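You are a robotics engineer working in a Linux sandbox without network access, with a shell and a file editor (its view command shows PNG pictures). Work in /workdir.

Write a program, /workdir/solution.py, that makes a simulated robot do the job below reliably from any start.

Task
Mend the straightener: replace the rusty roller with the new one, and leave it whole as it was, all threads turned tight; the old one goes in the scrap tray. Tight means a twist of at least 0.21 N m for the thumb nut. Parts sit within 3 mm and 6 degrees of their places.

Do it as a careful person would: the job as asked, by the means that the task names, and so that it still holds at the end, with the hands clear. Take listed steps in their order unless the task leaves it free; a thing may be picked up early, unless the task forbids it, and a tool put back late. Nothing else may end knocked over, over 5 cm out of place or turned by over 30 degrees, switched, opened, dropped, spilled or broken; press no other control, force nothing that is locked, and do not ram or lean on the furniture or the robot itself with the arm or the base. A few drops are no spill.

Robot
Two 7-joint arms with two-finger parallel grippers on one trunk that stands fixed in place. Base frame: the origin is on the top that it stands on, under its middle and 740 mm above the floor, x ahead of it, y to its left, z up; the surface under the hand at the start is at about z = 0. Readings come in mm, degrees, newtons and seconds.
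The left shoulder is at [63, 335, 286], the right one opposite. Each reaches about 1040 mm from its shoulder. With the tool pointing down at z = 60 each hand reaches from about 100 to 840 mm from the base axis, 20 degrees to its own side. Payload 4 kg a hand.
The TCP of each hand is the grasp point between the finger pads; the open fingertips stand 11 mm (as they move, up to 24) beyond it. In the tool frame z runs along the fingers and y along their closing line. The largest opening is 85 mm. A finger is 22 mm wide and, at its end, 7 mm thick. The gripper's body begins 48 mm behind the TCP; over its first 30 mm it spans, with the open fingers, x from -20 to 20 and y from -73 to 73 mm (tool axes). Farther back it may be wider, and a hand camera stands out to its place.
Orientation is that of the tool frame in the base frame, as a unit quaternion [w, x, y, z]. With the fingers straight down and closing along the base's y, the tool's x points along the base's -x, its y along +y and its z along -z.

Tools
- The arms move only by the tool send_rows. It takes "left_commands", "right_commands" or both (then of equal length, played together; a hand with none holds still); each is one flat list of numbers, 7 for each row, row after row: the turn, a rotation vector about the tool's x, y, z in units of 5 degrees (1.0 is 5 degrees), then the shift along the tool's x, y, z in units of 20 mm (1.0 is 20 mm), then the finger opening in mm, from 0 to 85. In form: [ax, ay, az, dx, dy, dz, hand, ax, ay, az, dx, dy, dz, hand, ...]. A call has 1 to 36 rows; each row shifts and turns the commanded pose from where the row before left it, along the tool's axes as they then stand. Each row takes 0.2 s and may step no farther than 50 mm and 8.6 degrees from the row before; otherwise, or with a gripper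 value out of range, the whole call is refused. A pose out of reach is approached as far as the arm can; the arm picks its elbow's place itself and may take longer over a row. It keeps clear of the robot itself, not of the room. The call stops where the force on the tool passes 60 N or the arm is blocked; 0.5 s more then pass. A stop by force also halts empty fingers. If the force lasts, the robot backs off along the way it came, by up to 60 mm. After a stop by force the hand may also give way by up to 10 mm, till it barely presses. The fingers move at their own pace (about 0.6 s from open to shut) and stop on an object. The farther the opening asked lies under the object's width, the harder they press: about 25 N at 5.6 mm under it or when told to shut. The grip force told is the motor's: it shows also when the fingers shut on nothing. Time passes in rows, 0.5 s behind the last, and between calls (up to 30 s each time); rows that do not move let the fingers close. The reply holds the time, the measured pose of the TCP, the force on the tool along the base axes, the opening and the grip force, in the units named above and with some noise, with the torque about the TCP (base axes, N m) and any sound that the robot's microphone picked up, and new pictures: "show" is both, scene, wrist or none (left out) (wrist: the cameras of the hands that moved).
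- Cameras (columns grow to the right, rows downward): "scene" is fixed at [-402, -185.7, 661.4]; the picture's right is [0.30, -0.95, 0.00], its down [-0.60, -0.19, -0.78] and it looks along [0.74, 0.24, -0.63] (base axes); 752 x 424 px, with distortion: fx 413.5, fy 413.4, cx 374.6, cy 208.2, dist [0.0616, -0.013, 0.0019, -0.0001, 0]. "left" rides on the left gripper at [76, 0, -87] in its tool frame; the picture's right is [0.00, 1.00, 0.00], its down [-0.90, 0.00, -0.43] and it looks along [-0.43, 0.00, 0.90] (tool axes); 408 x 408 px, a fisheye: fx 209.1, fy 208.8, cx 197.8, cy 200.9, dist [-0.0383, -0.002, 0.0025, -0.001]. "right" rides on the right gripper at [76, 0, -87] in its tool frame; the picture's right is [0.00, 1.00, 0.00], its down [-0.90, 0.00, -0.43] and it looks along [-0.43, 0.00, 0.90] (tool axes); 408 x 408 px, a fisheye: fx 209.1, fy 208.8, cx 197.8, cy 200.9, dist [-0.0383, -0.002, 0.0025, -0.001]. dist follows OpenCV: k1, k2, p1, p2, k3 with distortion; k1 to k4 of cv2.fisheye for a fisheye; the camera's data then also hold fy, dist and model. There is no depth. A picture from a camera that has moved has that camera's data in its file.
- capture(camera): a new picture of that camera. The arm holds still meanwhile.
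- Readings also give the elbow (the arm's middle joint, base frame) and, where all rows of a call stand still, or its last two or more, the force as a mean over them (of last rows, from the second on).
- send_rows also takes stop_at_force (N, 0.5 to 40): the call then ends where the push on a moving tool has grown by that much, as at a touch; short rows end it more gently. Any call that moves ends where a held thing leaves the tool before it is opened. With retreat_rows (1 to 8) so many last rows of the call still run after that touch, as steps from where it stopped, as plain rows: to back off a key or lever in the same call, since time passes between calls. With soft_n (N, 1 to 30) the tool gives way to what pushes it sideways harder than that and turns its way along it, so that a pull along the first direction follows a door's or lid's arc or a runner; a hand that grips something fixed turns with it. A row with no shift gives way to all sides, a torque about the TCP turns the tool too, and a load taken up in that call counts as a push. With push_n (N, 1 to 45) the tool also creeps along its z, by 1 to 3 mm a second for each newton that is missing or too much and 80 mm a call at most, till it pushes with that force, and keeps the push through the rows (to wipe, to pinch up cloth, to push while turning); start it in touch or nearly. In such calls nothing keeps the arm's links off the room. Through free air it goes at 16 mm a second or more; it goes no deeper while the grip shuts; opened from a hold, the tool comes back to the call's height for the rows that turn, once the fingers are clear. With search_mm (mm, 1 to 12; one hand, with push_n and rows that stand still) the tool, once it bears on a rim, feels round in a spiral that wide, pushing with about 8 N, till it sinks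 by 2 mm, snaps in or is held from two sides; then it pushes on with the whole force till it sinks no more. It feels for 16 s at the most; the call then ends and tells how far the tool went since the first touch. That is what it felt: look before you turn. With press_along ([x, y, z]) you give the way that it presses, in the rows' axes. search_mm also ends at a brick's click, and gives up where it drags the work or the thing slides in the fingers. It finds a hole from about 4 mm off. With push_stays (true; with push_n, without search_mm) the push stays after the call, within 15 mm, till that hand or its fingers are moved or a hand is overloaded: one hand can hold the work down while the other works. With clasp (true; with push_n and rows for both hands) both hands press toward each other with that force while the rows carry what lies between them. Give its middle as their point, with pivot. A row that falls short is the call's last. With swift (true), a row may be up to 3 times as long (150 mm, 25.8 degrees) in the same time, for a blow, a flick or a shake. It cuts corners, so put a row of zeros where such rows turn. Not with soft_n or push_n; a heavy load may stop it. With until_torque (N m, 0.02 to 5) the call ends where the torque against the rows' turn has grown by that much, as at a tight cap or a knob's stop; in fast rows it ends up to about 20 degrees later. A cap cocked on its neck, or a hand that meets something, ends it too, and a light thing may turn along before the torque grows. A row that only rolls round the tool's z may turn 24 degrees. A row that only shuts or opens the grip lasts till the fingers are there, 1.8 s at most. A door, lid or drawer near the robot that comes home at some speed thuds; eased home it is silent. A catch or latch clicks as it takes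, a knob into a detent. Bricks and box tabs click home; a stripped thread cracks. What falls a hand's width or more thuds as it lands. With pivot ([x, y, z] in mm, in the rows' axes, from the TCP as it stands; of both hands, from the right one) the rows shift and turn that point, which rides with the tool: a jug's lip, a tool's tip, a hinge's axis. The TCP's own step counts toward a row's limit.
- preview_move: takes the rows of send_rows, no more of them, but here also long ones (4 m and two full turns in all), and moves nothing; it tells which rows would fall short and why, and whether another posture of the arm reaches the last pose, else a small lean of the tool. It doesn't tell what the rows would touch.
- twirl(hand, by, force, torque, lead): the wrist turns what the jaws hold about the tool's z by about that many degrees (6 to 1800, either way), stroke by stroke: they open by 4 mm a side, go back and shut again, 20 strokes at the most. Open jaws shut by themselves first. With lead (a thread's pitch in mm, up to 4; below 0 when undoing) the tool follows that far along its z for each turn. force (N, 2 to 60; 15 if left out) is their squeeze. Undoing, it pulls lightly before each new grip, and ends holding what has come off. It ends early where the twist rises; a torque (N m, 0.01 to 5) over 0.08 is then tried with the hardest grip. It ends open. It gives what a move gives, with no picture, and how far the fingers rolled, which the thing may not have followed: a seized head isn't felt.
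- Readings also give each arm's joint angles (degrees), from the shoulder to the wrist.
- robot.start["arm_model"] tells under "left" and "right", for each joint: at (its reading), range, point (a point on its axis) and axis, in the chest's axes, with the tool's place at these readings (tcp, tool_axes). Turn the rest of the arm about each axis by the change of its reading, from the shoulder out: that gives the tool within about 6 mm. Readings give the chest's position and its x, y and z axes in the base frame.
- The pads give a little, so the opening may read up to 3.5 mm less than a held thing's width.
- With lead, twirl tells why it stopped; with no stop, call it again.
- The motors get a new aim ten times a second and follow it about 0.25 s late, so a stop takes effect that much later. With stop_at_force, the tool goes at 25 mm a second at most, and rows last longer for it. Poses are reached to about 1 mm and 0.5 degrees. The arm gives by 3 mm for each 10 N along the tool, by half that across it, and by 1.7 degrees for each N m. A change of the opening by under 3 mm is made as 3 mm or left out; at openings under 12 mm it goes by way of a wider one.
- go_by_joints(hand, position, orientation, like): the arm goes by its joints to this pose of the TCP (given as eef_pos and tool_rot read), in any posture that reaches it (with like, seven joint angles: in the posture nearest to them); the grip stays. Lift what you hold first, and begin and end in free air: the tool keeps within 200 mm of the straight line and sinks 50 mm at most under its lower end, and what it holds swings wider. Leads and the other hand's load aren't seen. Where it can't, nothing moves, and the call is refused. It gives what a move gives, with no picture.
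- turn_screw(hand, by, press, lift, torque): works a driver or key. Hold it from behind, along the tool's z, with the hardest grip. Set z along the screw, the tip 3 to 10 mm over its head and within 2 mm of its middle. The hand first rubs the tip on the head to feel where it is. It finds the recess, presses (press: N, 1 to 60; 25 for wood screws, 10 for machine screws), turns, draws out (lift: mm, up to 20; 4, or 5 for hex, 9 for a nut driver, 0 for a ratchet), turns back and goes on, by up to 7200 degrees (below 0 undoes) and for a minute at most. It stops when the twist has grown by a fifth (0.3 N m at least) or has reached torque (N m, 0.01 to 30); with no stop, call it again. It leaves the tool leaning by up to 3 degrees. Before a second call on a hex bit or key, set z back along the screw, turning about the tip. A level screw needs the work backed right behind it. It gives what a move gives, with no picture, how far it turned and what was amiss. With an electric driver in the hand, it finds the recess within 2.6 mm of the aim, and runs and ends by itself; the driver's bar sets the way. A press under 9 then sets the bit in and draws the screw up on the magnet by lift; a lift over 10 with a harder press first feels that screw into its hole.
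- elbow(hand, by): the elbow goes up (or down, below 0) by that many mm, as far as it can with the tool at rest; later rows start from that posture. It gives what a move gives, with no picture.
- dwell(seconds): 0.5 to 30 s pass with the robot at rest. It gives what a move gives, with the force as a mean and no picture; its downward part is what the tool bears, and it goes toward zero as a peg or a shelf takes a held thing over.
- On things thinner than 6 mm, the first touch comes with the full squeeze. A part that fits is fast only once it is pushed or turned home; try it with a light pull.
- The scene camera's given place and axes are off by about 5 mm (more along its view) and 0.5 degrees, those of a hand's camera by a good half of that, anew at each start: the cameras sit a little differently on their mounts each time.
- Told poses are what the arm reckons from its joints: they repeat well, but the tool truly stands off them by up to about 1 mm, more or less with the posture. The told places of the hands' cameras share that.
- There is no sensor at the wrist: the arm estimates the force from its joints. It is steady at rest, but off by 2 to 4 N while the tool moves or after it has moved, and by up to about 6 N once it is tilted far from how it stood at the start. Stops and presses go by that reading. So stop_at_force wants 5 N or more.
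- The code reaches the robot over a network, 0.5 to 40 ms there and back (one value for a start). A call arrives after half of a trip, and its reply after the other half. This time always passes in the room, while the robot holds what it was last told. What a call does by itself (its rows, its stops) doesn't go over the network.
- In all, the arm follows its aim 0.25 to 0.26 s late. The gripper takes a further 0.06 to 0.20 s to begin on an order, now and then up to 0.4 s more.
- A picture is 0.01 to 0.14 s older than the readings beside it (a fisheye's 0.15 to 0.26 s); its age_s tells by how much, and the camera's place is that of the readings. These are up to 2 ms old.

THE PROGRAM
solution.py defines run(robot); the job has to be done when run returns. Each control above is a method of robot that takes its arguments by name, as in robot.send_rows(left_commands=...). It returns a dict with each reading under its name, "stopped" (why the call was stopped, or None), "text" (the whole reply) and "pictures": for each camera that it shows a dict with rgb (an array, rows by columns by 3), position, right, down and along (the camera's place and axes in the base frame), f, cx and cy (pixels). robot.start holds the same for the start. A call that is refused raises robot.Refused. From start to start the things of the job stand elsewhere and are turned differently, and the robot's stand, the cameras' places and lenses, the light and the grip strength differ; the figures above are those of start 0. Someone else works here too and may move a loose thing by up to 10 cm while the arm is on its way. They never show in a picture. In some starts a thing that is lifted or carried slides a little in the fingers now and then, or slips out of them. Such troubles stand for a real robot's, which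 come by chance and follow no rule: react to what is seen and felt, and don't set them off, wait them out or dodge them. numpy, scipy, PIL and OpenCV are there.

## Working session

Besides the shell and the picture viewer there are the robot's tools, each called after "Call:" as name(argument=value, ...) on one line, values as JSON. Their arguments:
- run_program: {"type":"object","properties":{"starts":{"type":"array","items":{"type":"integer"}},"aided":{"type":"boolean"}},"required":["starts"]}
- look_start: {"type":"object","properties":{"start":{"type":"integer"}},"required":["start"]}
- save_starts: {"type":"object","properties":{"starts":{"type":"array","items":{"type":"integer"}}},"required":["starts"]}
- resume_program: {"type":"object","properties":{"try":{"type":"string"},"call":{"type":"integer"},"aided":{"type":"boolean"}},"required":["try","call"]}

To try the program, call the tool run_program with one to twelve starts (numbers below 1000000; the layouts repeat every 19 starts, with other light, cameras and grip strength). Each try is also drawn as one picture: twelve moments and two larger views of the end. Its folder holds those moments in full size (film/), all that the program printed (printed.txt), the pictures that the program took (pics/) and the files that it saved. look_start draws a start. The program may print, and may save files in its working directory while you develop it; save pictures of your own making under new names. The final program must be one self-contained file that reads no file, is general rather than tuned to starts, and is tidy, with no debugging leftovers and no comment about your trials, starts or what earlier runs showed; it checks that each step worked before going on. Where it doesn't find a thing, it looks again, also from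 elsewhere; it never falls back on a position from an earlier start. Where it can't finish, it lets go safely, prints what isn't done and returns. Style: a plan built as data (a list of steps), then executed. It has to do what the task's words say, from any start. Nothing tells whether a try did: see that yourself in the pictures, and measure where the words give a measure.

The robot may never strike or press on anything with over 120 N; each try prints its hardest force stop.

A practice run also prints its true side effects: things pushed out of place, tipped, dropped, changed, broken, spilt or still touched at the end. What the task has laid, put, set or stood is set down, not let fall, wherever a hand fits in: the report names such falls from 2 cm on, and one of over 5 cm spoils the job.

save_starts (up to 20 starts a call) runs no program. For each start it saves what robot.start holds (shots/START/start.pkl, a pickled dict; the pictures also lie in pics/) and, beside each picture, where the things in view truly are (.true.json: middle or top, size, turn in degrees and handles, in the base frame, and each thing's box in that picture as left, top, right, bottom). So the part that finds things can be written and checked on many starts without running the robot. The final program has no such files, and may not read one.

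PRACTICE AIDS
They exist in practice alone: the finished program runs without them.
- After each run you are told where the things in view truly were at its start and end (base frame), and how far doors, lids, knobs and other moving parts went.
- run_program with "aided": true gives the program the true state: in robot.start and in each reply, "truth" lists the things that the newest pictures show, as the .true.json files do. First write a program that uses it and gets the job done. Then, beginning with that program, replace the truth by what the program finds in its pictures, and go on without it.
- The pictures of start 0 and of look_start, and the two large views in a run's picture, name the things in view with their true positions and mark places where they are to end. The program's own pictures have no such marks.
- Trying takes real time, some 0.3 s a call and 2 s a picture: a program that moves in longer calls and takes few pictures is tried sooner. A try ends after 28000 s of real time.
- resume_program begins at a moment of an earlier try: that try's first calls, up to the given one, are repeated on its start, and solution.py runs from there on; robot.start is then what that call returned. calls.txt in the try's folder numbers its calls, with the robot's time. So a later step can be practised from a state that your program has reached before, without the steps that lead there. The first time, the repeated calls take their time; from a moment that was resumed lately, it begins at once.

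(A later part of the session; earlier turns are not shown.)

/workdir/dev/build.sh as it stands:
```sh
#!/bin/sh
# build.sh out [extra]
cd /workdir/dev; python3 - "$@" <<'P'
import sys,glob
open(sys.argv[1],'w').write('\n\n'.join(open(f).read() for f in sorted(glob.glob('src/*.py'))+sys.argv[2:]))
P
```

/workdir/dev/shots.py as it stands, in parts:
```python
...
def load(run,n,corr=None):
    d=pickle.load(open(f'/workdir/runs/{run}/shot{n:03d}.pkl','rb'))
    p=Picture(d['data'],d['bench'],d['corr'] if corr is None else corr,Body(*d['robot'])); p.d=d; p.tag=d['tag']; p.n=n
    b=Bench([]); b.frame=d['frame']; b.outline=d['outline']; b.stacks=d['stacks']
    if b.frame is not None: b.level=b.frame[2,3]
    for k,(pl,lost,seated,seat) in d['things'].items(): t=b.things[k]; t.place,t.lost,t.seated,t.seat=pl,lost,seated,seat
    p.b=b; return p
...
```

Call:
run_program(starts=[100,101,102,103,104,105,106,107,108,109,110,111])

```text
start 100: the program ran to its end; ended at 1087 s after 402 calls; force stops 0; side effects: none; picture: runs/032_start100/film.png
truly, at the start (base frame, mm): roller middle [561.0, 70.0, 25.0], turned -170.0 degrees; roller middle [488.0, 57.0, 25.0], turned -170.0 degrees; roller middle [415.0, 43.0, 25.0], turned -170.0 degrees; roller middle [249.0, -97.0, 5.0], turned 172.0 degrees; roller middle [443.0, 93.0, 25.0], turned -170.0 degrees; bridge plate middle [484.0, 78.0, 67.0], turned -170.0 degrees; black washer middle [590.0, 120.0, 61.0], turned -170.0 degrees; black washer middle [370.0, 80.0, 61.0], turned -170.0 degrees; thumb nut middle [590.0, 120.0, 78.0], turned -163.0 degrees; thumb nut middle [370.0, 80.0, 77.0], turned -170.0 degrees; rusty roller middle [516.0, 107.0, 25.0], turned -170.0 degrees; scrap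 top [856.0, 185.0, -6.0], turned -172.0 degrees; leaflet middle [485.0, -214.0, 123.0], turned -166.0 degrees
truly, at the end (base frame, mm): roller middle [561.0, 70.0, 25.0], turned -170.0 degrees; roller middle [488.0, 57.0, 25.0], turned -170.0 degrees; roller middle [415.0, 43.0, 25.0], turned -170.0 degrees; roller middle [516.0, 107.0, 25.0], turned -120.0 degrees; roller middle [443.0, 93.0, 25.0], turned -170.0 degrees; bridge plate middle [484.0, 78.0, 67.0], turned -170.0 degrees; black washer middle [590.0, 121.0, 60.0], turned -170.0 degrees; black washer middle [370.0, 80.0, 60.0], turned 128.0 degrees; thumb nut middle [590.0, 120.0, 77.0], turned 173.0 degrees; thumb nut middle [370.0, 80.0, 77.0], turned -149.0 degrees; rusty roller middle [858.0, 179.0, 9.0], turned -118.0 degrees; scrap top [856.0, 185.0, -6.0], turned -172.0 degrees; leaflet middle [485.0, -214.0, 123.0], turned -166.0 degrees
The straightener is mended.

start 101: the program ran to its end; ended at 1188 s after 435 calls; force stops 0; side effects: none; picture: runs/032_start101/film.png
truly, at the start (base frame, mm): roller middle [246.0, 80.0, 26.0], turned -104.0 degrees; roller middle [228.0, 8.0, 26.0], turned -104.0 degrees; roller middle [209.0, -64.0, 26.0], turned -104.0 degrees; roller middle [127.0, -218.0, 6.0], turned 180.0 degrees; roller middle [176.0, -17.0, 26.0], turned -104.0 degrees; bronze collar middle [176.0, -17.0, 45.0], turned -104.0 degrees; bridge plate middle [206.0, 13.0, 67.0], turned -104.0 degrees; black washer middle [213.0, 127.0, 61.0], turned -104.0 degrees; black washer middle [157.0, -90.0, 61.0], turned -104.0 degrees; thumb nut middle [213.0, 127.0, 77.0], turned -104.0 degrees; thumb nut middle [157.0, -90.0, 78.0], turned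 53.0 degrees; rusty roller middle [194.0, 55.0, 26.0], turned -104.0 degrees; scrap top [377.0, 292.0, -5.0], turned -83.0 degrees; leaflet middle [536.0, -33.0, 123.0], turned -108.0 degrees; scrap tray middle [377.0, 292.0, 8.0], turned -83.0 degrees
truly, at the end (base frame, mm): roller middle [209.0, -64.0, 26.0], turned -104.0 degrees; roller middle [194.0, 55.0, 26.0], turned 152.0 degrees; roller middle [176.0, -17.0, 26.0], turned -104.0 degrees; bronze collar middle [176.0, -17.0, 45.0], turned -104.0 degrees; bridge plate middle [206.0, 14.0, 67.0], turned -104.0 degrees; black washer middle [212.0, 127.0, 61.0], turned -105.0 degrees; black washer middle [157.0, -89.0, 61.0], turned -116.0 degrees; thumb nut middle [213.0, 127.0, 77.0], turned -87.0 degrees; thumb nut middle [157.0, -90.0, 77.0], turned 52.0 degrees; rusty roller middle [377.0, 285.0, 10.0], turned -113.0 degrees; scrap top [377.0, 292.0, -5.0], turned -83.0 degrees
The straightener is mended.

start 102: the program ran to its end; ended at 1079 s after 407 calls; force stops 0; side effects: none; picture: runs/032_start102/film.png
truly, at the start (base frame, mm): roller middle [488.0, -43.0, 31.0], turned 176.0 degrees; roller middle [414.0, -38.0, 31.0], turned 176.0 degrees; roller middle [340.0, -32.0, 31.0], turned 176.0 degrees; roller middle [282.0, 95.0, 11.0], turned -90.0 degrees; roller middle [380.0, 9.0, 31.0], turned 176.0 degrees; bridge plate middle [415.0, -16.0, 72.0], turned 176.0 degrees; black washer middle [529.0, -2.0, 66.0], turned 176.0 degrees; black washer middle [305.0, 14.0, 66.0], turned 176.0 degrees; thumb nut middle [529.0, -2.0, 84.0], turned -174.0 degrees; thumb nut middle [305.0, 14.0, 85.0], turned 103.0 degrees; rusty roller middle [454.0, 3.0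, 31.0], turned 176.0 degrees; scrap top [721.0, -143.0, 0.0], turned -148.0 degrees; leaflet middle [387.0, -252.0, 128.0], turned 171.0 degrees
truly, at the end (base frame, mm): roller middle [488.0, -43.0, 31.0], turned 176.0 degrees; roller middle [414.0, -38.0, 31.0], turned 176.0 degrees; roller middle [340.0, -32.0, 31.0], turned 176.0 degrees; roller middle [454.0, 4.0, 31.0], turned -148.0 degrees; roller middle [380.0, 9.0, 31.0], turned 176.0 degrees; bridge plate middle [416.0, -15.0, 73.0], turned 176.0 degrees; black washer middle [529.0, -2.0, 66.0], turned 176.0 degrees; black washer middle [306.0, 15.0, 66.0], turned -139.0 degrees; thumb nut middle [529.0, -2.0, 82.0], turned 170.0 degrees; thumb nut middle [305.0, 14.0, 82.0], turned -124.0 degrees; rusty roller middle [718.0, -142.0, 15.0], turned -165.0 degrees; scrap top [721.0, -143.0, 0.0], turned -148.0 degrees; leaflet middle [387.0, -252.0, 128.0], turned 171.0 degrees
While trying to put the collar back: the collar slipped out of the fingers
While trying to put the collar back: the collar slipped out of the fingers
The straightener is mended.

start 103: the program ran to its end; ended at 1138 s after 412 calls; force stops 0; side effects: none; picture: runs/032_start103/film.png
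truly, at the start (base frame, mm): roller middle [532.0, -38.0, 29.0], turned 177.0 degrees; roller middle [458.0, -34.0, 29.0], turned 177.0 degrees; roller middle [384.0, -31.0, 29.0], turned 177.0 degrees; roller middle [260.0, -54.0, 9.0], turned -88.0 degrees; roller middle [423.0, 11.0, 29.0], turned 177.0 degrees; bridge plate middle [459.0, -12.0, 71.0], turned 177.0 degrees; black washer middle [572.0, 4.0, 64.0], turned 177.0 degrees; black washer middle [348.0, 15.0, 64.0], turned 177.0 degrees; thumb nut middle [572.0, 4.0, 81.0], turned 177.0 degrees; thumb nut middle [348.0, 15.0, 82.0], turned -78.0 degrees; rusty roller middle [497.0, 8.0, 29.0], turned 177.0 degrees; scrap top [742.0, -86.0, -2.0], turned 164.0 degrees; leaflet middle [437.0, -347.0, 127.0], turned 177.0 degrees
truly, at the end (base frame, mm): roller middle [532.0, -38.0, 29.0], turned 177.0 degrees; roller middle [458.0, -34.0, 29.0], turned 177.0 degrees; roller middle [384.0, -31.0, 29.0], turned 177.0 degrees; roller middle [497.0, 8.0, 29.0], turned -147.0 degrees; roller middle [423.0, 11.0, 29.0], turned 177.0 degrees; bridge plate middle [460.0, -12.0, 71.0], turned 177.0 degrees; black washer middle [573.0, 4.0, 64.0], turned 135.0 degrees; black washer middle [348.0, 15.0, 64.0], turned -166.0 degrees; thumb nut middle [572.0, 4.0, 81.0], turned -176.0 degrees; thumb nut middle [348.0, 15.0, 81.0], turned -98.0 degrees; rusty roller middle [744.0, -85.0, 13.0], turned 0.0 degrees; scrap top [742.0, -86.0, -2.0], turned 164.0 degrees; leaflet middle [437.0, -347.0, 127.0], turned 177.0 degrees
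While trying to take off the first washer: the first washer slipped out of the fingers
While trying to take off its collar: the collar slipped out of the fingers
The straightener is mended.

start 104: the program ran to its end; ended at 1170 s after 421 calls; force stops 0; side effects: none; picture: runs/032_start104/film.png
truly, at the start (base frame, mm): roller middle [334.0, 111.0, 27.0], turned -131.0 degrees; roller middle [285.0, 55.0, 27.0], turned -131.0 degrees; roller middle [236.0, 0.0, 27.0], turned -131.0 degrees; roller middle [75.0, -69.0, 7.0], turned -12.0 degrees; roller middle [228.0, 56.0, 27.0], turned -131.0 degrees; bridge plate middle [269.0, 69.0, 68.0], turned -131.0 degrees; black washer middle [326.0, 168.0, 62.0], turned -131.0 degrees; black washer middle [178.0, 0.0, 62.0], turned -131.0 degrees; thumb nut middle [326.0, 168.0, 79.0], turned -17.0 degrees; thumb nut middle [178.0, 0.0, 79.0], turned -32.0 degrees; rusty roller middle [277.0, 112.0, 27.0], turned -131.0 degrees; scrap top [523.0, 135.0, -4.0], turned -151.0 degrees; leaflet middle [443.0, -240.0, 124.0], turned -130.0 degrees; scrap tray middle [523.0, 135.0, 9.0], turned -151.0 degrees
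truly, at the end (base frame, mm): roller middle [334.0, 111.0, 27.0], turned -131.0 degrees; roller middle [285.0, 55.0, 27.0], turned -131.0 degrees; roller middle [236.0, 0.0, 27.0], turned -131.0 degrees; roller middle [277.0, 112.0, 27.0], turned 69.0 degrees; roller middle [228.0, 56.0, 27.0], turned -131.0 degrees; bridge plate middle [269.0, 70.0, 69.0], turned -132.0 degrees; black washer middle [326.0, 168.0, 62.0], turned -133.0 degrees; black washer middle [178.0, 0.0, 62.0], turned -132.0 degrees; thumb nut middle [326.0, 168.0, 78.0], turned 3.0 degrees; thumb nut middle [178.0, 0.0, 78.0], turned -4.0 degrees; rusty roller middle [521.0, 133.0, 11.0], turned -137.0 degrees; scrap top [523.0, 135.0, -4.0], turned -151.0 degrees; leaflet middle [443.0, -240.0, 124.0], turned -130.0 degrees
The straightener is mended.

start 105: the program ran to its end; ended at 477 s after 164 calls; force stops 0; side effects: none; picture: runs/032_start105/film.png
truly, at the start (base frame, mm): roller middle [338.0, -85.0, 31.0], turned -91.0 degrees; roller middle [337.0, -159.0, 31.0], turned -91.0 degrees; roller middle [336.0, -233.0, 31.0], turned -91.0 degrees; roller middle [148.0, -140.0, 11.0], turned -83.0 degrees; roller middle [292.0, -196.0, 31.0], turned -91.0 degrees; bridge plate middle [315.0, -159.0, 73.0], turned -91.0 degrees; black washer middle [294.0, -47.0, 67.0], turned -91.0 degrees; black washer middle [291.0, -271.0, 67.0], turned -91.0 degrees; thumb nut middle [294.0, -47.0, 83.0], turned -91.0 degrees; thumb nut middle [291.0, -271.0, 85.0], turned -168.0 degrees; rusty roller middle [293.0, -122.0, 31.0], turned -91.0 degrees; scrap top [426.0, 212.0, 0.0], turned -120.0 degrees; leaflet middle [611.0, -122.0, 129.0], turned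 -95.0 degrees; scrap tray middle [426.0, 212.0, 14.0], turned -120.0 degrees
truly, at the end (base frame, mm): roller middle [338.0, -86.0, 31.0], turned -92.0 degrees; bronze collar middle [338.0, -86.0, 51.0], turned -92.0 degrees; roller middle [337.0, -159.0, 31.0], turned -91.0 degrees; bronze collar middle [337.0, -159.0, 51.0], turned -91.0 degrees; roller middle [336.0, -233.0, 31.0], turned -91.0 degrees; bronze collar middle [336.0, -233.0, 51.0], turned -91.0 degrees; roller middle [148.0, -140.0, 11.0], turned -83.0 degrees; bronze collar middle [293.0, -122.0, 51.0], turned -91.0 degrees; roller middle [292.0, -196.0, 31.0], turned -91.0 degrees; bronze collar middle [292.0, -196.0, 51.0], turned -91.0 degrees; bridge plate middle [309.0, 58.0, 23.0], turned -35.0 degrees; black washer middle [272.0, 33.0, -1.0], turned -76.0 degrees; black washer middle [216.0, -184.0, -1.0], turned 164.0 degrees; thumb nut middle [218.0, -37.0, 10.0], turned -120.0 degrees; thumb nut middle [218.0, -281.0, 10.0], turned -47.0 degrees; rusty roller middle [293.0, -122.0, 31.0], turned -91.0 degrees
While trying to take off the plate: there is no free place for the plate
While trying to take off the plate: there is no free place for the plate
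While trying to take off the plate: there is no free place for the plate
While trying to take off the plate: there is no free place for the plate
While trying to take off the plate: there is no free place for the plate
While trying to take off the plate: there is no free place for the plate
While trying to take off the plate: there is no free place for the plate
While trying to take off the plate: there is no free place for the plate
While trying to free the hands: there is no free place for the plate
While trying to free the hands: there is no free place for the plate
While trying to free the hands: there is no free place for the plate
While trying to free the hands: there is no free place for the plate
While trying to free the hands: there is no free place for the plate
While trying to free the hands: there is no free place for the plate
While trying to free the hands: there is no free place for the plate
While trying to free the hands: there is no free place for the plate
Not done: take off the plate; find the rusty roller; take off its collar; put the rusty roller in the scrap tray; fit the new roller; put the collar back; put the plate back; put the first washer back; put the second washer back; screw the first nut tight; screw the second nut tight; take the hands clear

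start 106: the program ran to its end; ended at 1167 s after 432 calls; force stops 0; side effects: none; picture: runs/032_start106/film.png
truly, at the start (base frame, mm): roller middle [285.0, 170.0, 27.0], turned -105.0 degrees; roller middle [266.0, 98.0, 27.0], turned -105.0 degrees; roller middle [247.0, 27.0, 27.0], turned -105.0 degrees; roller middle [111.0, 18.0, 7.0], turned 75.0 degrees; roller middle [214.0, 73.0, 27.0], turned -105.0 degrees; bridge plate middle [245.0, 104.0, 69.0], turned -105.0 degrees; black washer middle [252.0, 218.0, 63.0], turned -105.0 degrees; black washer middle [195.0, 1.0, 63.0], turned -105.0 degrees; thumb nut middle [252.0, 218.0, 79.0], turned -105.0 degrees; thumb nut middle [195.0, 1.0, 80.0], turned 4.0 degrees; rusty roller middle [233.0, 145.0, 27.0], turned -105.0 degrees; scrap top [353.0, 371.0, -4.0], turned -101.0 degrees; leaflet middle [506.0, 9.0, 125.0], turned -86.0 degrees; scrap tray middle [353.0, 371.0, 10.0], turned -101.0 degrees
truly, at the end (base frame, mm): roller middle [285.0, 170.0, 27.0], turned -105.0 degrees; roller middle [266.0, 98.0, 27.0], turned -105.0 degrees; roller middle [247.0, 27.0, 27.0], turned -105.0 degrees; roller middle [233.0, 145.0, 27.0], turned 138.0 degrees; roller middle [214.0, 73.0, 27.0], turned -105.0 degrees; bridge plate middle [244.0, 104.0, 69.0], turned -105.0 degrees; black washer middle [251.0, 218.0, 63.0], turned -87.0 degrees; black washer middle [194.0, 1.0, 63.0], turned -119.0 degrees; thumb nut middle [252.0, 218.0, 79.0], turned -81.0 degrees; thumb nut middle [195.0, 1.0, 79.0], turned 3.0 degrees; rusty roller middle [350.0, 369.0, 11.0], turned 94.0 degrees; scrap top [353.0, 371.0, -4.0], turned -101.0 degrees
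While trying to put the plate back: the plate slipped out of the fingers
The straightener is mended.

start 107: the program ran to its end; ended at 1165 s after 420 calls; force stops 0; side effects: none; picture: runs/032_start107/film.png
truly, at the start (base frame, mm): roller middle [227.0, 72.0, 30.0], turned -75.0 degrees; roller middle [246.0, 0.0, 30.0], turned -75.0 degrees; roller middle [265.0, -72.0, 30.0], turned -75.0 degrees; roller middle [99.0, -215.0, 10.0], turned -155.0 degrees; roller middle [213.0, -47.0, 30.0], turned -75.0 degrees; bridge plate middle [224.0, -6.0, 71.0], turned -75.0 degrees; black washer middle [175.0, 97.0, 65.0], turned -75.0 degrees; black washer middle [232.0, -120.0, 65.0], turned -75.0 degrees; thumb nut middle [175.0, 97.0, 81.0], turned -75.0 degrees; thumb nut middle [232.0, -120.0, 81.0], turned -75.0 degrees; rusty roller middle [194.0, 25.0, 30.0], turned -75.0 degrees; scrap top [255.0, 354.0, -1.0], turned -60.0 degrees; leaflet middle [481.0, 52.0, 127.0], turned -79.0 degrees; scrap tray middle [255.0, 354.0, 12.0], turned -60.0 degrees
truly, at the end (base frame, mm): roller middle [227.0, 72.0, 30.0], turned -75.0 degrees; roller middle [246.0, 0.0, 30.0], turned -75.0 degrees; roller middle [265.0, -72.0, 30.0], turned -75.0 degrees; roller middle [193.0, 25.0, 30.0], turned 83.0 degrees; roller middle [213.0, -47.0, 30.0], turned -75.0 degrees; bridge plate middle [224.0, -6.0, 71.0], turned -75.0 degrees; black washer middle [174.0, 98.0, 65.0], turned -89.0 degrees; black washer middle [232.0, -119.0, 65.0], turned -72.0 degrees; thumb nut middle [175.0, 97.0, 81.0], turned -48.0 degrees; thumb nut middle [232.0, -120.0, 81.0], turned -52.0 degrees; rusty roller middle [256.0, 348.0, 14.0], turned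 -105.0 degrees; scrap top [255.0, 354.0, -1.0], turned -60.0 degrees
While trying to put the plate back: the plate slipped out of the fingers
While trying to put the plate back: the left hand has lost its hold
The straightener is mended.

start 108: the program ran to its end; ended at 344 s after 155 calls; force stops 0; side effects: none; picture: runs/032_start108/film.png
truly, at the start (base frame, mm): roller middle [202.0, -75.0, 28.0], turned -101.0 degrees; bronze collar middle [202.0, -75.0, 48.0], turned -101.0 degrees; roller middle [188.0, -148.0, 28.0], turned -101.0 degrees; bronze collar middle [188.0, -148.0, 48.0], turned -101.0 degrees; roller middle [174.0, -220.0, 28.0], turned -101.0 degrees; roller middle [246.0, -214.0, 8.0], turned 102.0 degrees; roller middle [138.0, -176.0, 28.0], turned -101.0 degrees; bridge plate middle [166.0, -144.0, 70.0], turned -101.0 degrees; black washer middle [166.0, -29.0, 63.0], turned -101.0 degrees; black washer middle [124.0, -250.0, 63.0], turned -101.0 degrees; thumb nut middle [166.0, -29.0, 81.0], turned -137.0 degrees; thumb nut middle [124.0, -250.0, 80.0], turned -101.0 degrees; rusty roller middle [152.0, -103.0, 28.0], turned -101.0 degrees; scrap top [328.0, 166.0, -3.0], turned -67.0 degrees; leaflet middle [434.0, -276.0, 126.0], turned -114.0 degrees; scrap tray middle [328.0, 166.0, 11.0], turned -67.0 degrees
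truly, at the end (base frame, mm): roller middle [202.0, -75.0, 28.0], turned -101.0 degrees; roller middle [188.0, -148.0, 28.0], turned -101.0 degrees; roller middle [174.0, -220.0, 28.0], turned -101.0 degrees; roller middle [246.0, -214.0, 8.0], turned 102.0 degrees; roller middle [138.0, -176.0, 28.0], turned -101.0 degrees; bridge plate middle [166.0, -144.0, 70.0], turned -101.0 degrees; black washer middle [166.0, -29.0, 63.0], turned -101.0 degrees; black washer middle [124.0, -250.0, 63.0], turned -101.0 degrees; thumb nut middle [304.0, -153.0, 7.0], turned -50.0 degrees; thumb nut middle [124.0, -250.0, 80.0], turned -101.0 degrees; rusty roller middle [152.0, -103.0, 28.0], turned -101.0 degrees; scrap top [328.0, 166.0, -3.0], turned -67.0 degrees; scrap tray middle [328.0, 166.0, 11.0], turned -67.0 degrees; leaflet middle [434.0, -276.0, 126.0], turned -114.0 degrees
While trying to take off the first washer: the fingers missed the first washer
While trying to take off the first washer: the fingers missed the first washer
While trying to take off the first washer: the fingers missed the first washer
While trying to take off the first washer: the fingers missed the first washer
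While trying to take off the first washer: the fingers missed the first washer
While trying to take off the first washer: the fingers missed the first washer
While trying to take off the first washer: the fingers missed the first washer
While trying to take off the first washer: the fingers missed the first washer
Not done: take off the first washer; unscrew the second nut; take off the second washer; take off the plate; find the rusty roller; take off its collar; put the rusty roller in the scrap tray; fit the new roller; put the collar back; put the plate back; put the first washer back; put the second washer back; screw the first nut tight; screw the second nut tight; take the hands clear

start 109: the program ran to its end; ended at 1155 s after 422 calls; force stops 0; side effects: none; picture: runs/032_start109/film.png
truly, at the start (base frame, mm): roller middle [409.0, 145.0, 26.0], turned -142.0 degrees; roller middle [351.0, 100.0, 26.0], turned -142.0 degrees; roller middle [293.0, 54.0, 26.0], turned -142.0 degrees; roller middle [197.0, -63.0, 6.0], turned -114.0 degrees; roller middle [295.0, 111.0, 26.0], turned -142.0 degrees; bridge plate middle [337.0, 117.0, 67.0], turned -142.0 degrees; black washer middle [412.0, 203.0, 61.0], turned -142.0 degrees; black washer middle [236.0, 65.0, 61.0], turned -142.0 degrees; thumb nut middle [412.0, 203.0, 78.0], turned -159.0 degrees; thumb nut middle [236.0, 65.0, 77.0], turned -142.0 degrees; rusty roller middle [353.0, 157.0, 26.0], turned -142.0 degrees; scrap top [580.0, 290.0, -5.0], turned -139.0 degrees; leaflet middle [550.0, -42.0, 123.0], turned -139.0 degrees; scrap tray middle [580.0, 290.0, 8.0], turned -139.0 degrees
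truly, at the end (base frame, mm): roller middle [409.0, 145.0, 26.0], turned -142.0 degrees; roller middle [351.0, 100.0, 26.0], turned -142.0 degrees; roller middle [293.0, 54.0, 26.0], turned -142.0 degrees; roller middle [353.0, 157.0, 26.0], turned -133.0 degrees; roller middle [295.0, 111.0, 26.0], turned -142.0 degrees; bronze collar middle [295.0, 111.0, 45.0], turned -142.0 degrees; bridge plate middle [337.0, 117.0, 67.0], turned -142.0 degrees; black washer middle [411.0, 204.0, 61.0], turned -142.0 degrees; black washer middle [235.0, 65.0, 61.0], turned -141.0 degrees; thumb nut middle [412.0, 203.0, 77.0], turned 6.0 degrees; thumb nut middle [236.0, 65.0, 77.0], turned -125.0 degrees; rusty roller middle [578.0, 285.0, 10.0], turned -94.0 degrees; scrap top [580.0, 290.0, -5.0], turned -139.0 degrees
The straightener is mended.

start 110: the program ran to its end; ended at 1073 s after 385 calls; force stops 0; side effects: none; picture: runs/032_start110/film.png
truly, at the start (base frame, mm): roller middle [408.0, 228.0, 29.0], turned -143.0 degrees; roller middle [348.0, 184.0, 29.0], turned -143.0 degrees; roller middle [289.0, 140.0, 29.0], turned -143.0 degrees; roller middle [103.0, 92.0, 9.0], turned 153.0 degrees; roller middle [293.0, 197.0, 29.0], turned -143.0 degrees; bridge plate middle [335.0, 201.0, 71.0], turned -143.0 degrees; black washer middle [412.0, 286.0, 64.0], turned -143.0 degrees; black washer middle [232.0, 152.0, 64.0], turned -143.0 degrees; thumb nut middle [412.0, 286.0, 80.0], turned -143.0 degrees; thumb nut middle [232.0, 152.0, 82.0], turned 53.0 degrees; rusty roller middle [352.0, 241.0, 29.0], turned -143.0 degrees; scrap top [612.0, 426.0, -2.0], turned -139.0 degrees; leaflet middle [476.0, 38.0, 127.0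], turned -127.0 degrees; scrap tray middle [612.0, 426.0, 11.0], turned -139.0 degrees
truly, at the end (base frame, mm): roller middle [408.0, 228.0, 29.0], turned -143.0 degrees; bronze collar middle [408.0, 228.0, 48.0], turned -143.0 degrees; roller middle [348.0, 184.0, 29.0], turned -143.0 degrees; bronze collar middle [348.0, 184.0, 48.0], turned -143.0 degrees; roller middle [289.0, 140.0, 29.0], turned -143.0 degrees; bronze collar middle [289.0, 140.0, 48.0], turned -143.0 degrees; roller middle [352.0, 241.0, 29.0], turned 100.0 degrees; roller middle [293.0, 197.0, 29.0], turned -143.0 degrees; bronze collar middle [293.0, 197.0, 48.0], turned -143.0 degrees; bridge plate middle [335.0, 201.0, 71.0], turned -143.0 degrees; black washer middle [413.0, 286.0, 64.0], turned 173.0 degrees; black washer middle [232.0, 153.0, 64.0], turned -143.0 degrees; thumb nut middle [412.0, 286.0, 80.0], turned -106.0 degrees; thumb nut middle [232.0, 152.0, 80.0], turned 25.0 degrees; rusty roller middle [614.0, 423.0, 13.0], turned -169.0 degrees; scrap top [613.0, 426.0, -2.0], turned -139.0 degrees
The straightener is mended.

start 111: the program ran to its end; ended at 1337 s after 503 calls; force stops 0; side effects: none; picture: runs/032_start111/film.png
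truly, at the start (base frame, mm): roller middle [181.0, 24.0, 32.0], turned -39.0 degrees; roller middle [239.0, -22.0, 32.0], turned -39.0 degrees; roller middle [296.0, -68.0, 32.0], turned -39.0 degrees; roller middle [104.0, -119.0, 12.0], turned 179.0 degrees; roller middle [240.0, -79.0, 32.0], turned -39.0 degrees; bridge plate middle [225.0, -39.0, 74.0], turned -39.0 degrees; black washer middle [124.0, 14.0, 67.0], turned -39.0 degrees; black washer middle [299.0, -126.0, 67.0], turned -39.0 degrees; thumb nut middle [124.0, 14.0, 84.0], turned -37.0 degrees; thumb nut middle [299.0, -126.0, 83.0], turned -39.0 degrees; rusty roller middle [182.0, -33.0, 32.0], turned -39.0 degrees; scrap top [24.0, 189.0, 1.0], turned -40.0 degrees; leaflet middle [424.0, 106.0, 129.0], turned -57.0 degrees
truly, at the end (base frame, mm): roller middle [181.0, 24.0, 32.0], turned -39.0 degrees; roller middle [239.0, -22.0, 32.0], turned -39.0 degrees; roller middle [296.0, -68.0, 32.0], turned -39.0 degrees; roller middle [182.0, -33.0, 32.0], turned -128.0 degrees; roller middle [240.0, -79.0, 32.0], turned -39.0 degrees; bridge plate middle [225.0, -40.0, 73.0], turned -38.0 degrees; black washer middle [123.0, 14.0, 67.0], turned -39.0 degrees; black washer middle [298.0, -127.0, 67.0], turned -41.0 degrees; thumb nut middle [124.0, 14.0, 83.0], turned 0.0 degrees; thumb nut middle [299.0, -126.0, 83.0], turned -107.0 degrees; rusty roller middle [26.0, 186.0, 16.0], turned 35.0 degrees; scrap top [24.0, 189.0, 1.0], turned -40.0 degrees; leaflet middle [424.0, 106.0, 129.0], turned -57.0 degrees
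While trying to screw the second nut tight: the second nut slipped out of the fingers
The straightener is mended.
```

View /workdir/runs/032_start105/film.png

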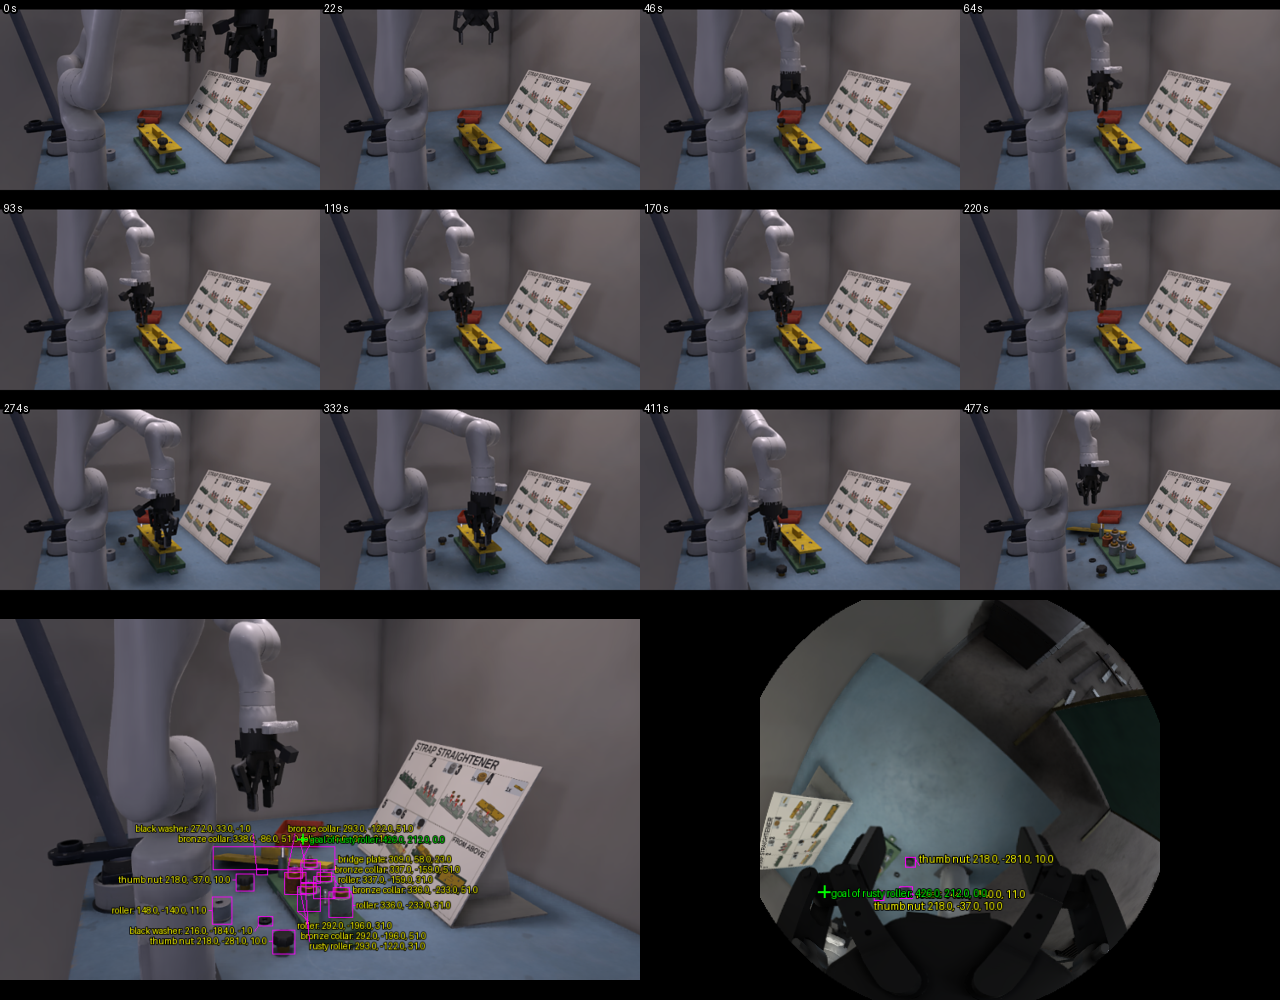

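```bash
cd /workdir/runs/032_start108; ls . pics | head -100; sed -n 55,100p calls.txt | cut -c1-260
```

```text
.:
calls.txt
film
film.png
pics
printed.txt
solution.py

pics:
000_left.json
000_left.png
000_right.json
000_right.png
000_scene.json
000_scene.png
004_left.json
004_left.png
006_right.json
006_right.png
007_scene.json
007_scene.png
012_left.json
012_left.png
016_left.json
016_left.png
017_scene.json
017_scene.png
021_left.json
021_left.png
025_left.json
025_left.png
029_left.json
029_left.png
033_left.json
033_left.png
042_left.json
042_left.png
046_left.json
046_left.png
052_left.json
052_left.png
056_left.json
056_left.png
094_left.json
094_left.png
099_left.json
099_left.png
105_left.json
105_left.png
111_left.json
111_left.png
115_left.json
115_left.png
122_left.json
122_left.png
126_left.json
126_left.png
133_left.json
133_left.png
137_left.json
137_left.png
143_left.json
143_left.png
148_left.json
148_left.png
154_left.json
154_left.png
158_left.json
158_left.png
165_left.json
165_left.png
169_left.json
169_left.png
175_left.json
175_left.png
180_left.json
180_left.png
55 161.5 s send_rows
56 168.8 s send_rows
57 174.6 s send_rows
58 182.3 s send_rows
59 188.0 s send_rows
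60 195.3 s send_rows
61 201.1 s send_rows
62 208.4 s send_rows
63 214.1 s send_rows
64 221.3 s send_rows
65 227.0 s send_rows
66 234.1 s send_rows
67 239.8 s send_rows
68 243.0 s send_rows
69 245.3 s send_rows
70 247.7 s go_by_joints
71 248.7 s dwell
72 248.7 s capture
73 249.6 s send_rows
74 253.1 s send_rows
75 254.6 s send_rows
76 255.6 s dwell
77 255.6 s capture
78 257.1 s send_rows
79 258.1 s send_rows
80 260.2 s go_by_joints
81 261.2 s dwell
82 261.2 s capture
83 264.0 s send_rows
84 265.1 s send_rows
85 266.0 s send_rows
86 267.4 s go_by_joints
87 268.4 s dwell
88 268.4 s capture
89 270.1 s send_rows
90 271.5 s go_by_joints
91 272.5 s dwell
92 272.5 s capture
93 275.3 s send_rows
94 276.4 s send_rows
95 277.4 s send_rows
96 278.7 s go_by_joints
97 279.7 s dwell
98 279.7 s capture
99 281.6 s send_rows
100 282.9 s go_by_joints
```

```bash
cd /workdir/dev && cp ../solution.py final_032.py && ./build.sh ../solution.py debug.py; cat lg.sh; cat ev.sh; cat state.py; cat show.py
```

```text
#!/bin/sh
# lg.sh run from to
awk "/$2/,/$3/" /workdir/runs/$1/log.txt | sed -E 's/ \[(-?[0-9]+, ){6}-?[0-9]+\]//; s/<attempt.*<run//; s/<attempt//; s/ +/ /g; s/\{.stopped.: .stopped in row [0-9]+ \((left|right) hand\)//; s/, /,/g' | cut -c1-${4:-150}
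#!/bin/sh
# events
for r in "$@"; do echo "== $r"; awk '/STEP unscrew the first/,0' /workdir/runs/$r/log.txt | grep "DROP\|search \|found \|While\|askew\|Error" | grep -v "slipped" | sed 's/array//; s/  */ /g; s/ ,/,/g; s/While trying to//' | cut -c1-130 | uniq | head -${N:-60}; done
# rebuild a Mechanic from a saved shot
from shots import *
import truth,re
class FakeRobot:
    class Refused(Exception): pass
def mech(run,n):
    s=int(re.search(r'start(\d+)',run).group(1))
    r=FakeRobot()
    try: r.start=pickle.load(open(f'/workdir/runs/{run}/start0.pkl','rb'))
    except Exception: r.start=truth.start(s if s<38 else s%19)
    m=Mechanic(r); p=load(run,n); d=p.d; b=m.bench
    b.frame=d['frame']; b.outline=d['outline']; b.stacks=d['stacks']
    if b.frame is not None: b.level=b.frame[2,3]
    for k,(pl,lost,seated,seat) in d['things'].items(): t=b.things[k]; t.place,t.lost,t.seated,t.seat=pl,lost,seated,seat
    m.hands.sort(key=lambda h:list(d['hands']).index(h.side))
    if 'readings' in d: m.hands[0].readings.update(d['readings'])
    for h in m.hands:
        tool,gap,held,grip=d['hands'][h.side]; h.aim=tool; h.opening=gap; h.held=held and b.things[held]; h.grip=grip
    if 'reserved' in d: b.reserved=Body(*d['reserved'])
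    m.p=p
    return m
def topview(b,extra=(),text='',k=0.5):
    xs,ys=np.arange(950,-300,-1/k),np.arange(700,-700,-1/k); P=grid(xs,ys,[0]); im=np.full((len(P),3),60,np.uint8)
    im[depth_inside(b.outline,P)>0]=(150,170,200)
    def paint(body,col):
        for pl,sz in zip(body.poses,body.sizes):
            pts=Body(pl,sz).skin(10); pts=pts[pts[:,2]<400]
            if len(pts): cv2.fillConvexPoly(im,cv2.convexHull(np.column_stack([(700-pts[:,1])*k,(950-pts[:,0])*k]).astype(np.int32)),col)
    im=im.reshape(len(xs),len(ys),3)
    paint(b.reserved,(190,210,160)); paint(MAST+b.hands[0].arm.column+b.hands[1].arm.column,(90,90,90)); paint(FRAME.at(b.frame),(0,120,0))
    C=dict(black=(0,0,0),yellow=(230,200,0),steel=(255,255,255),rust=(140,60,0),red=(220,0,0),paper=(235,235,235))
    for t in sorted([t for t in b.things.values() if not t.lost],key=lambda t:t.place[2,3]): paint(t.kind.body.at(t.place),C[t.kind.colour])
    for e in extra: paint(e,(255,0,255))
    cv2.putText(im,text+' '+b.hands[0].side,(4,14),0,.5,(0,255,0)); return im
import os
def last(run): return int(sorted(glob.glob(f'../runs/{run}/shot*.pkl'))[-1][-7:-4])
def parts(b,tool,opening,obs):
    _,f,r=gripper(round(opening)); f,r=apply(tool,f),apply(tool,r); w=apply(tool,np.outer([-70,-125,-215,-309],Z))[:,:2]
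    g=min((norm(w-h.arm.foot[:2],axis=1)-(108,115,115,115)).min() for h in b.hands)
    return np.array([obs.distance(f).min()+.5,obs.distance(r).min()-4,g,f[:,2].min()-b.level+10])
from shots import *
# show.py run n:thing ...   (thing may be empty for whole picture)
tiles=[]; size=380; cols=5
for a in sys.argv[1:]:
    if a.startswith('size='): size=int(a[5:]); cols=1900//size; continue
    if '_start' in a: run=a; continue
    n,_,name=a.partition(':'); p=load(run,int(n)); b=p.b
    if not name:
        outs=[Outline(p,t.kind,t.place,b.solids(t)) for t in b.things.values() if not t.lost]
        if b.outline is not None:
            class O: pixels=p.project(np.vstack([np.linspace([*a,0],[*c,0],30) for a,c in zip(b.outline,np.roll(b.outline,1,0))]))
            outs.append(O)
        h,w=p.rgb.shape[:2]; tiles.append(draw(p,outs,size,half=w/2,centre=np.array([w/2,h/2]),text=f'{run} {n} {p.tag[:30]}')); continue
    t=[t for k,t in b.things.items() if k.replace(' ','').startswith(name)][0]
    x,q=find_near(t.kind,p,t.place,b.solids(t)); o=Outline(p,t.kind,x,b.solids(t))
    pts=apply(x,t.kind.skin); pts=pts[p.shows(pts,b.solids(t)+t.kind.body.at(x))]
    tiles.append(draw(p,[o],size,text='%s %s %s\n%.2f q%.2f c%.2f s%.2f %s'%(run,n,p.tag[:25],q,o.quality(),colour_match(t.kind,p,x,b.solids(t)),o.share,np.median(p.at(p.chroma,pts),0)-p.bench if len(pts) else '')))
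sheet(tiles,min(cols,len(tiles)))
```

Call:
run_program(starts=[105,108], aided=true)

```text
start 105: the program ran to its end; ended at 1011 s after 380 calls; force stops 0; side effects: none; picture: runs/033_start105/film.png
truly, at the start (base frame, mm): roller middle [338.0, -85.0, 31.0], turned -91.0 degrees; roller middle [337.0, -159.0, 31.0], turned -91.0 degrees; roller middle [336.0, -233.0, 31.0], turned -91.0 degrees; roller middle [148.0, -140.0, 11.0], turned -83.0 degrees; roller middle [292.0, -196.0, 31.0], turned -91.0 degrees; bridge plate middle [315.0, -159.0, 73.0], turned -91.0 degrees; black washer middle [294.0, -47.0, 67.0], turned -91.0 degrees; black washer middle [291.0, -271.0, 67.0], turned -91.0 degrees; thumb nut middle [294.0, -47.0, 83.0], turned -91.0 degrees; thumb nut middle [291.0, -271.0, 85.0], turned -168.0 degrees; rusty roller middle [293.0, -122.0, 31.0], turned -91.0 degrees; scrap top [426.0, 212.0, 0.0], turned -120.0 degrees; leaflet middle [611.0, -122.0, 129.0], turned -95.0 degrees; scrap tray middle [426.0, 212.0, 14.0], turned -120.0 degrees
truly, at the end (base frame, mm): roller middle [338.0, -85.0, 31.0], turned -91.0 degrees; roller middle [337.0, -159.0, 31.0], turned -91.0 degrees; roller middle [336.0, -233.0, 31.0], turned -91.0 degrees; roller middle [293.0, -122.0, 31.0], turned -101.0 degrees; roller middle [292.0, -196.0, 31.0], turned -91.0 degrees; bridge plate middle [315.0, -160.0, 73.0], turned -91.0 degrees; black washer middle [294.0, -46.0, 67.0], turned -91.0 degrees; black washer middle [291.0, -271.0, 67.0], turned -91.0 degrees; thumb nut middle [294.0, -47.0, 83.0], turned -76.0 degrees; thumb nut middle [291.0, -271.0, 83.0], turned -37.0 degrees; rusty roller middle [420.0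, 209.0, 15.0], turned -14.0 degrees
The straightener is mended.
cpu 29.6

start 108: the program ran to its end; ended at 1209 s after 472 calls; force stops 0; side effects: none; picture: runs/033_start108/film.png
truly, at the start (base frame, mm): roller middle [202.0, -75.0, 28.0], turned -101.0 degrees; bronze collar middle [202.0, -75.0, 48.0], turned -101.0 degrees; roller middle [188.0, -148.0, 28.0], turned -101.0 degrees; bronze collar middle [188.0, -148.0, 48.0], turned -101.0 degrees; roller middle [174.0, -220.0, 28.0], turned -101.0 degrees; roller middle [246.0, -214.0, 8.0], turned 102.0 degrees; roller middle [138.0, -176.0, 28.0], turned -101.0 degrees; bridge plate middle [166.0, -144.0, 70.0], turned -101.0 degrees; black washer middle [166.0, -29.0, 63.0], turned -101.0 degrees; black washer middle [124.0, -250.0, 63.0], turned -101.0 degrees; thumb nut middle [166.0, -29.0, 81.0], turned -137.0 degrees; thumb nut middle [124.0, -250.0, 80.0], turned -101.0 degrees; rusty roller middle [152.0, -103.0, 28.0], turned -101.0 degrees; scrap top [328.0, 166.0, -3.0], turned -67.0 degrees; leaflet middle [434.0, -276.0, 126.0], turned -114.0 degrees; scrap tray middle [328.0, 166.0, 11.0], turned -67.0 degrees
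truly, at the end (base frame, mm): roller middle [202.0, -75.0, 28.0], turned -101.0 degrees; roller middle [188.0, -148.0, 28.0], turned -101.0 degrees; roller middle [174.0, -220.0, 28.0], turned -101.0 degrees; roller middle [152.0, -103.0, 28.0], turned 23.0 degrees; roller middle [138.0, -176.0, 28.0], turned -101.0 degrees; bridge plate middle [167.0, -144.0, 70.0], turned -101.0 degrees; black washer middle [165.0, -29.0, 63.0], turned -99.0 degrees; black washer middle [123.0, -249.0, 63.0], turned -97.0 degrees; thumb nut middle [166.0, -29.0, 80.0], turned 27.0 degrees; thumb nut middle [124.0, -250.0, 80.0], turned -105.0 degrees; rusty roller middle [332.0, 169.0, 12.0], turned -37.0 degrees; scrap top [328.0, 166.0, -3.0], turned -67.0 degrees
The straightener is mended.
cpu 33.2
```

```bash
cd /workdir/runs/032_start108; head -42 calls.txt | tr '\n' ';'; echo; for f in pics/*_left.json; do python3 - $f <<'P'
import json,sys,numpy as np
d=json.load(open(sys.argv[1])); 
R=np.column_stack([d['right'],d['down'],d['along']]); 
Rc=np.column_stack([[0,1,0],[-0.902,0,-0.431],[-0.431,0,0.902]])
T=R@Rc.T; p=np.array(d['position'])-T@[76,0,-87]
print(sys.argv[1],np.round(p,1),np.round(T[:,2],2))
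P
done; cd ../../dev; ./lg.sh 033_start108 "STEP measure" "STEP unscrew the first" 170;  ./lg.sh 033_start108 "STEP take off the first washer" "STEP unscrew the second" 170
```

```text
1 1.3 s send_rows;2 2.5 s send_rows;3 3.5 s dwell;4 3.5 s capture;5 4.6 s dwell;6 4.6 s capture;7 4.6 s capture;8 12.9 s go_by_joints;9 15.5 s go_by_joints;10 16.6 s dwell;11 16.6 s capture;12 22.0 s go_by_joints;13 23.0 s dwell;14 23.0 s capture;15 23.1 s capture;16 29.9 s go_by_joints;17 30.9 s dwell;18 30.9 s capture;19 35.8 s go_by_joints;20 36.8 s dwell;21 36.9 s capture;22 41.3 s go_by_joints;23 42.3 s dwell;24 42.3 s capture;25 47.2 s go_by_joints;26 48.2 s dwell;27 48.2 s capture;28 49.8 s send_rows;29 51.9 s go_by_joints;30 54.1 s send_rows;31 54.9 s send_rows;32 83.7 s go_by_joints;33 84.7 s dwell;34 84.8 s capture;35 93.1 s go_by_joints;36 94.1 s dwell;37 94.1 s capture;38 96.1 s send_rows;39 100.7 s go_by_joints;40 103.8 s send_rows;41 104.8 s dwell;42 104.8 s capture;
pics/000_left.json [541.4 -29.5 293.8] [ 0. -0. -1.]
pics/004_left.json [523.7 -16.7 400. ] [ 0. -0. -1.]
pics/012_left.json [ 170.2 -144.1  396.5] [-0.  0. -1.]
pics/016_left.json [ 170.5 -146.3  395.9] [-0.  0. -1.]
pics/021_left.json [ 149.3 -206.6  146.5] [ 0.  0. -1.]
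pics/025_left.json [172.1 -90.  145.7] [-0. -0. -1.]
pics/029_left.json [ 151.1 -207.9  146.3] [-0.  0. -1.]
pics/033_left.json [173.5 -88.4 146.2] [-0.  0. -1.]
pics/042_left.json [ 249.8 -222.   126.9] [ 0. -0. -1.]
pics/046_left.json [ 247.7 -223.   126.6] [ 0. -0. -1.]
pics/052_left.json [166.8 -29.  153.4] [-0.  0. -1.]
pics/056_left.json [164.4 -29.3 153.5] [-0.  0. -1.]
pics/094_left.json [ 304.  -153.7   80.7] [-0.  0. -1.]
pics/099_left.json [ 303.5 -153.5   79.4] [-0.  0. -1.]
pics/105_left.json [165.4 -30.6 140.8] [ 0. -0. -1.]
pics/111_left.json [165.8 -31.1 196.3] [ 0. -0. -1.]
pics/115_left.json [165.7 -30.9 140.4] [ 0. -0. -1.]
pics/122_left.json [165.5 -30.3 196.7] [ 0. -0. -1.]
pics/126_left.json [165.3 -30.4 140.9] [ 0. -0. -1.]
pics/133_left.json [166.1 -30.9 196.9] [ 0. -0. -1.]
pics/137_left.json [165.7 -30.5 140.8] [ 0. -0. -1.]
pics/143_left.json [165.8 -30.6 196.3] [ 0. -0. -1.]
pics/148_left.json [165.5 -30.7 140.6] [ 0. -0. -1.]
pics/154_left.json [165.6 -30.6 196.5] [ 0. -0. -1.]
pics/158_left.json [165.5 -30.6 140.7] [ 0. -0. -1.]
pics/165_left.json [165.8 -31.3 196.2] [ 0. -0. -1.]
pics/169_left.json [165.7 -30.6 140.8] [ 0. -0. -1.]
pics/175_left.json [165.8 -30.9 196.7] [ 0.  0. -1.]
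pics/180_left.json [165.7 -31.4 140.7] [ 0. -0. -1.]
STEP measure the straightener
 #16 29.5 l go go<reach [150.4,-203.5,145.7] [-1.2,-0.3,-0.4] 0.09 85.1 
 shot 6 left look_round<measure<attempt
 #19 35.4 l go go<reach [173.6,-86.1,145.7] [0.6,-1.9,-0.4] 0.03 85.1 
 shot 7 left look_round<measure<attempt
 #22 40.9 l go go<reach [150.8,-203.6,145.2] [0.2,-0.6,-1.4] 0.0 85.1 
 shot 8 left look_round<measure<attempt
 #25 46.8 l go go<reach [173.6,-85.4,146.0] [2.6,-3.5,-0.6] 0.04 85.1 
 shot 9 left look_round<measure<attempt
 #28 49.3 l se set_opening<measure [173.6,-85.5,145.7] [2.7,-3.4,-0.6] 0.03 0.0 
 #29 51.5 l go go<reach [162.1,-144.8,146.0] [0.7,1.8,-1.2] -0.02 0.0 
 #30 55.3 l se feel<measure [161.9,-144.8,111.2] [0.1,1.1,2.4] 0.11 0.0 : touch"}
 short -2.20
 #31 56.0 l se move<measure [162.2,-145.0,141.7] [0.4,-2.1,-1.8] -0.14 0.0 
 frame [ 166.44 -143.51 -6.2 ] -100.7 err [0.44 0.49 0.3 ] tilt 0/0 [('l',0,200),('l',-8,75)]
STEP find the tray and the new roller
 large red [333.01 168.28 -6.2 ] -67.0 sure 0.97
 search tray False [6,7,8,9,3,4,5,0,1,2] (array([333.01,168.28,0. ]),0) sure 0.97 cpu 1.1
 found tray [333.01 168.28 -6.2 ] err [5.01 2.28 0.3 ] tilt 0/0
 search new roller False [6,7,8,9,3,4,5,0,1,2] (array([ 251.95,-219.26,0. ]),0) sure 0.84 cpu 3.5
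 found new roller [ 251.95 -219.26 -6.2 ] err [ 5.95 -5.26 0.8 ] tilt 0/0
STEP unscrew the first nut
STEP take off the first washer
 #72 224.9 l se set_opening<take [248.1,39.9,66.4] [-0.2,0.3,-2.1] -0.14 38.1 
 #73 225.8 l se move<go [247.9,39.7,93.8] [0.7,-0.2,-1.7] -0.16 38.1 
 #74 228.0 l go go<reach [165.4,-29.4,128.2] [1.1,-1.6,-2.1] -0.13 38.5 
 shot 14 left approach<take<stand_on_bench<take_off
 near black moved [ 0.34 -0.22 0. ] sure 0.92
 sight first washer True [165.52 -29.3 61.3 ] err [-0.48 -0.3 0.8 ] tilt 0/0
 #77 231.8 l se feel<grasp [165.8,-29.4,85.7] [0.9,-2.0,1.6] 0.09 38.1 
 #78 232.9 l se set_opening<grasp [165.9,-29.3,85.8] [1.0,-1.9,1.8] 0.09 24.1 
 #79 235.2 l se lift<take [165.2,-29.3,128.3] [0.1,-0.5,-1.6] -0.13 24.1 
 #80 237.8 l go go<reach [151.6,48.2,94.1] [0.3,-0.6,-1.2] 0.04 24.1 
 #81 238.7 l se move<go [151.5,47.9,59.9] [0.2,0.7,0.5] -0.05 24.1 
 shot 15 left measure_grip<hover<set_down<stand_on_bench
 near black moved [-0.09 -0.3 0. ] sure 0.84
 grip first washer [ 0.22 0.01 24.5 ] err [-0.54 -0.44 0.1 ] tilt 0/0
 #84 240.6 l se move<feel [151.5,47.8,60.0] [0.3,0.5,0.6] -0.04 24.1 
 #85 243.8 l se feel<set_down [152.3,48.7,17.9] [-1.0,0.0,3.0] 0.07 24.1 : touch"}
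 short -0.40
 #86 245.5 l se let_go<release [152.1,48.8,59.7] [1.4,-1.6,-1.4] -0.13 38.5 
 shot 16 left release<set_down<stand_on_bench<take_off
 near black moved [-0.19 -0.06 0. ] sure 0.91
 sight first washer True [151.81 47.94 -6.2 ] err [-0.19 -0.06 0.3 ] tilt 0/0
STEP unscrew the second nut
```

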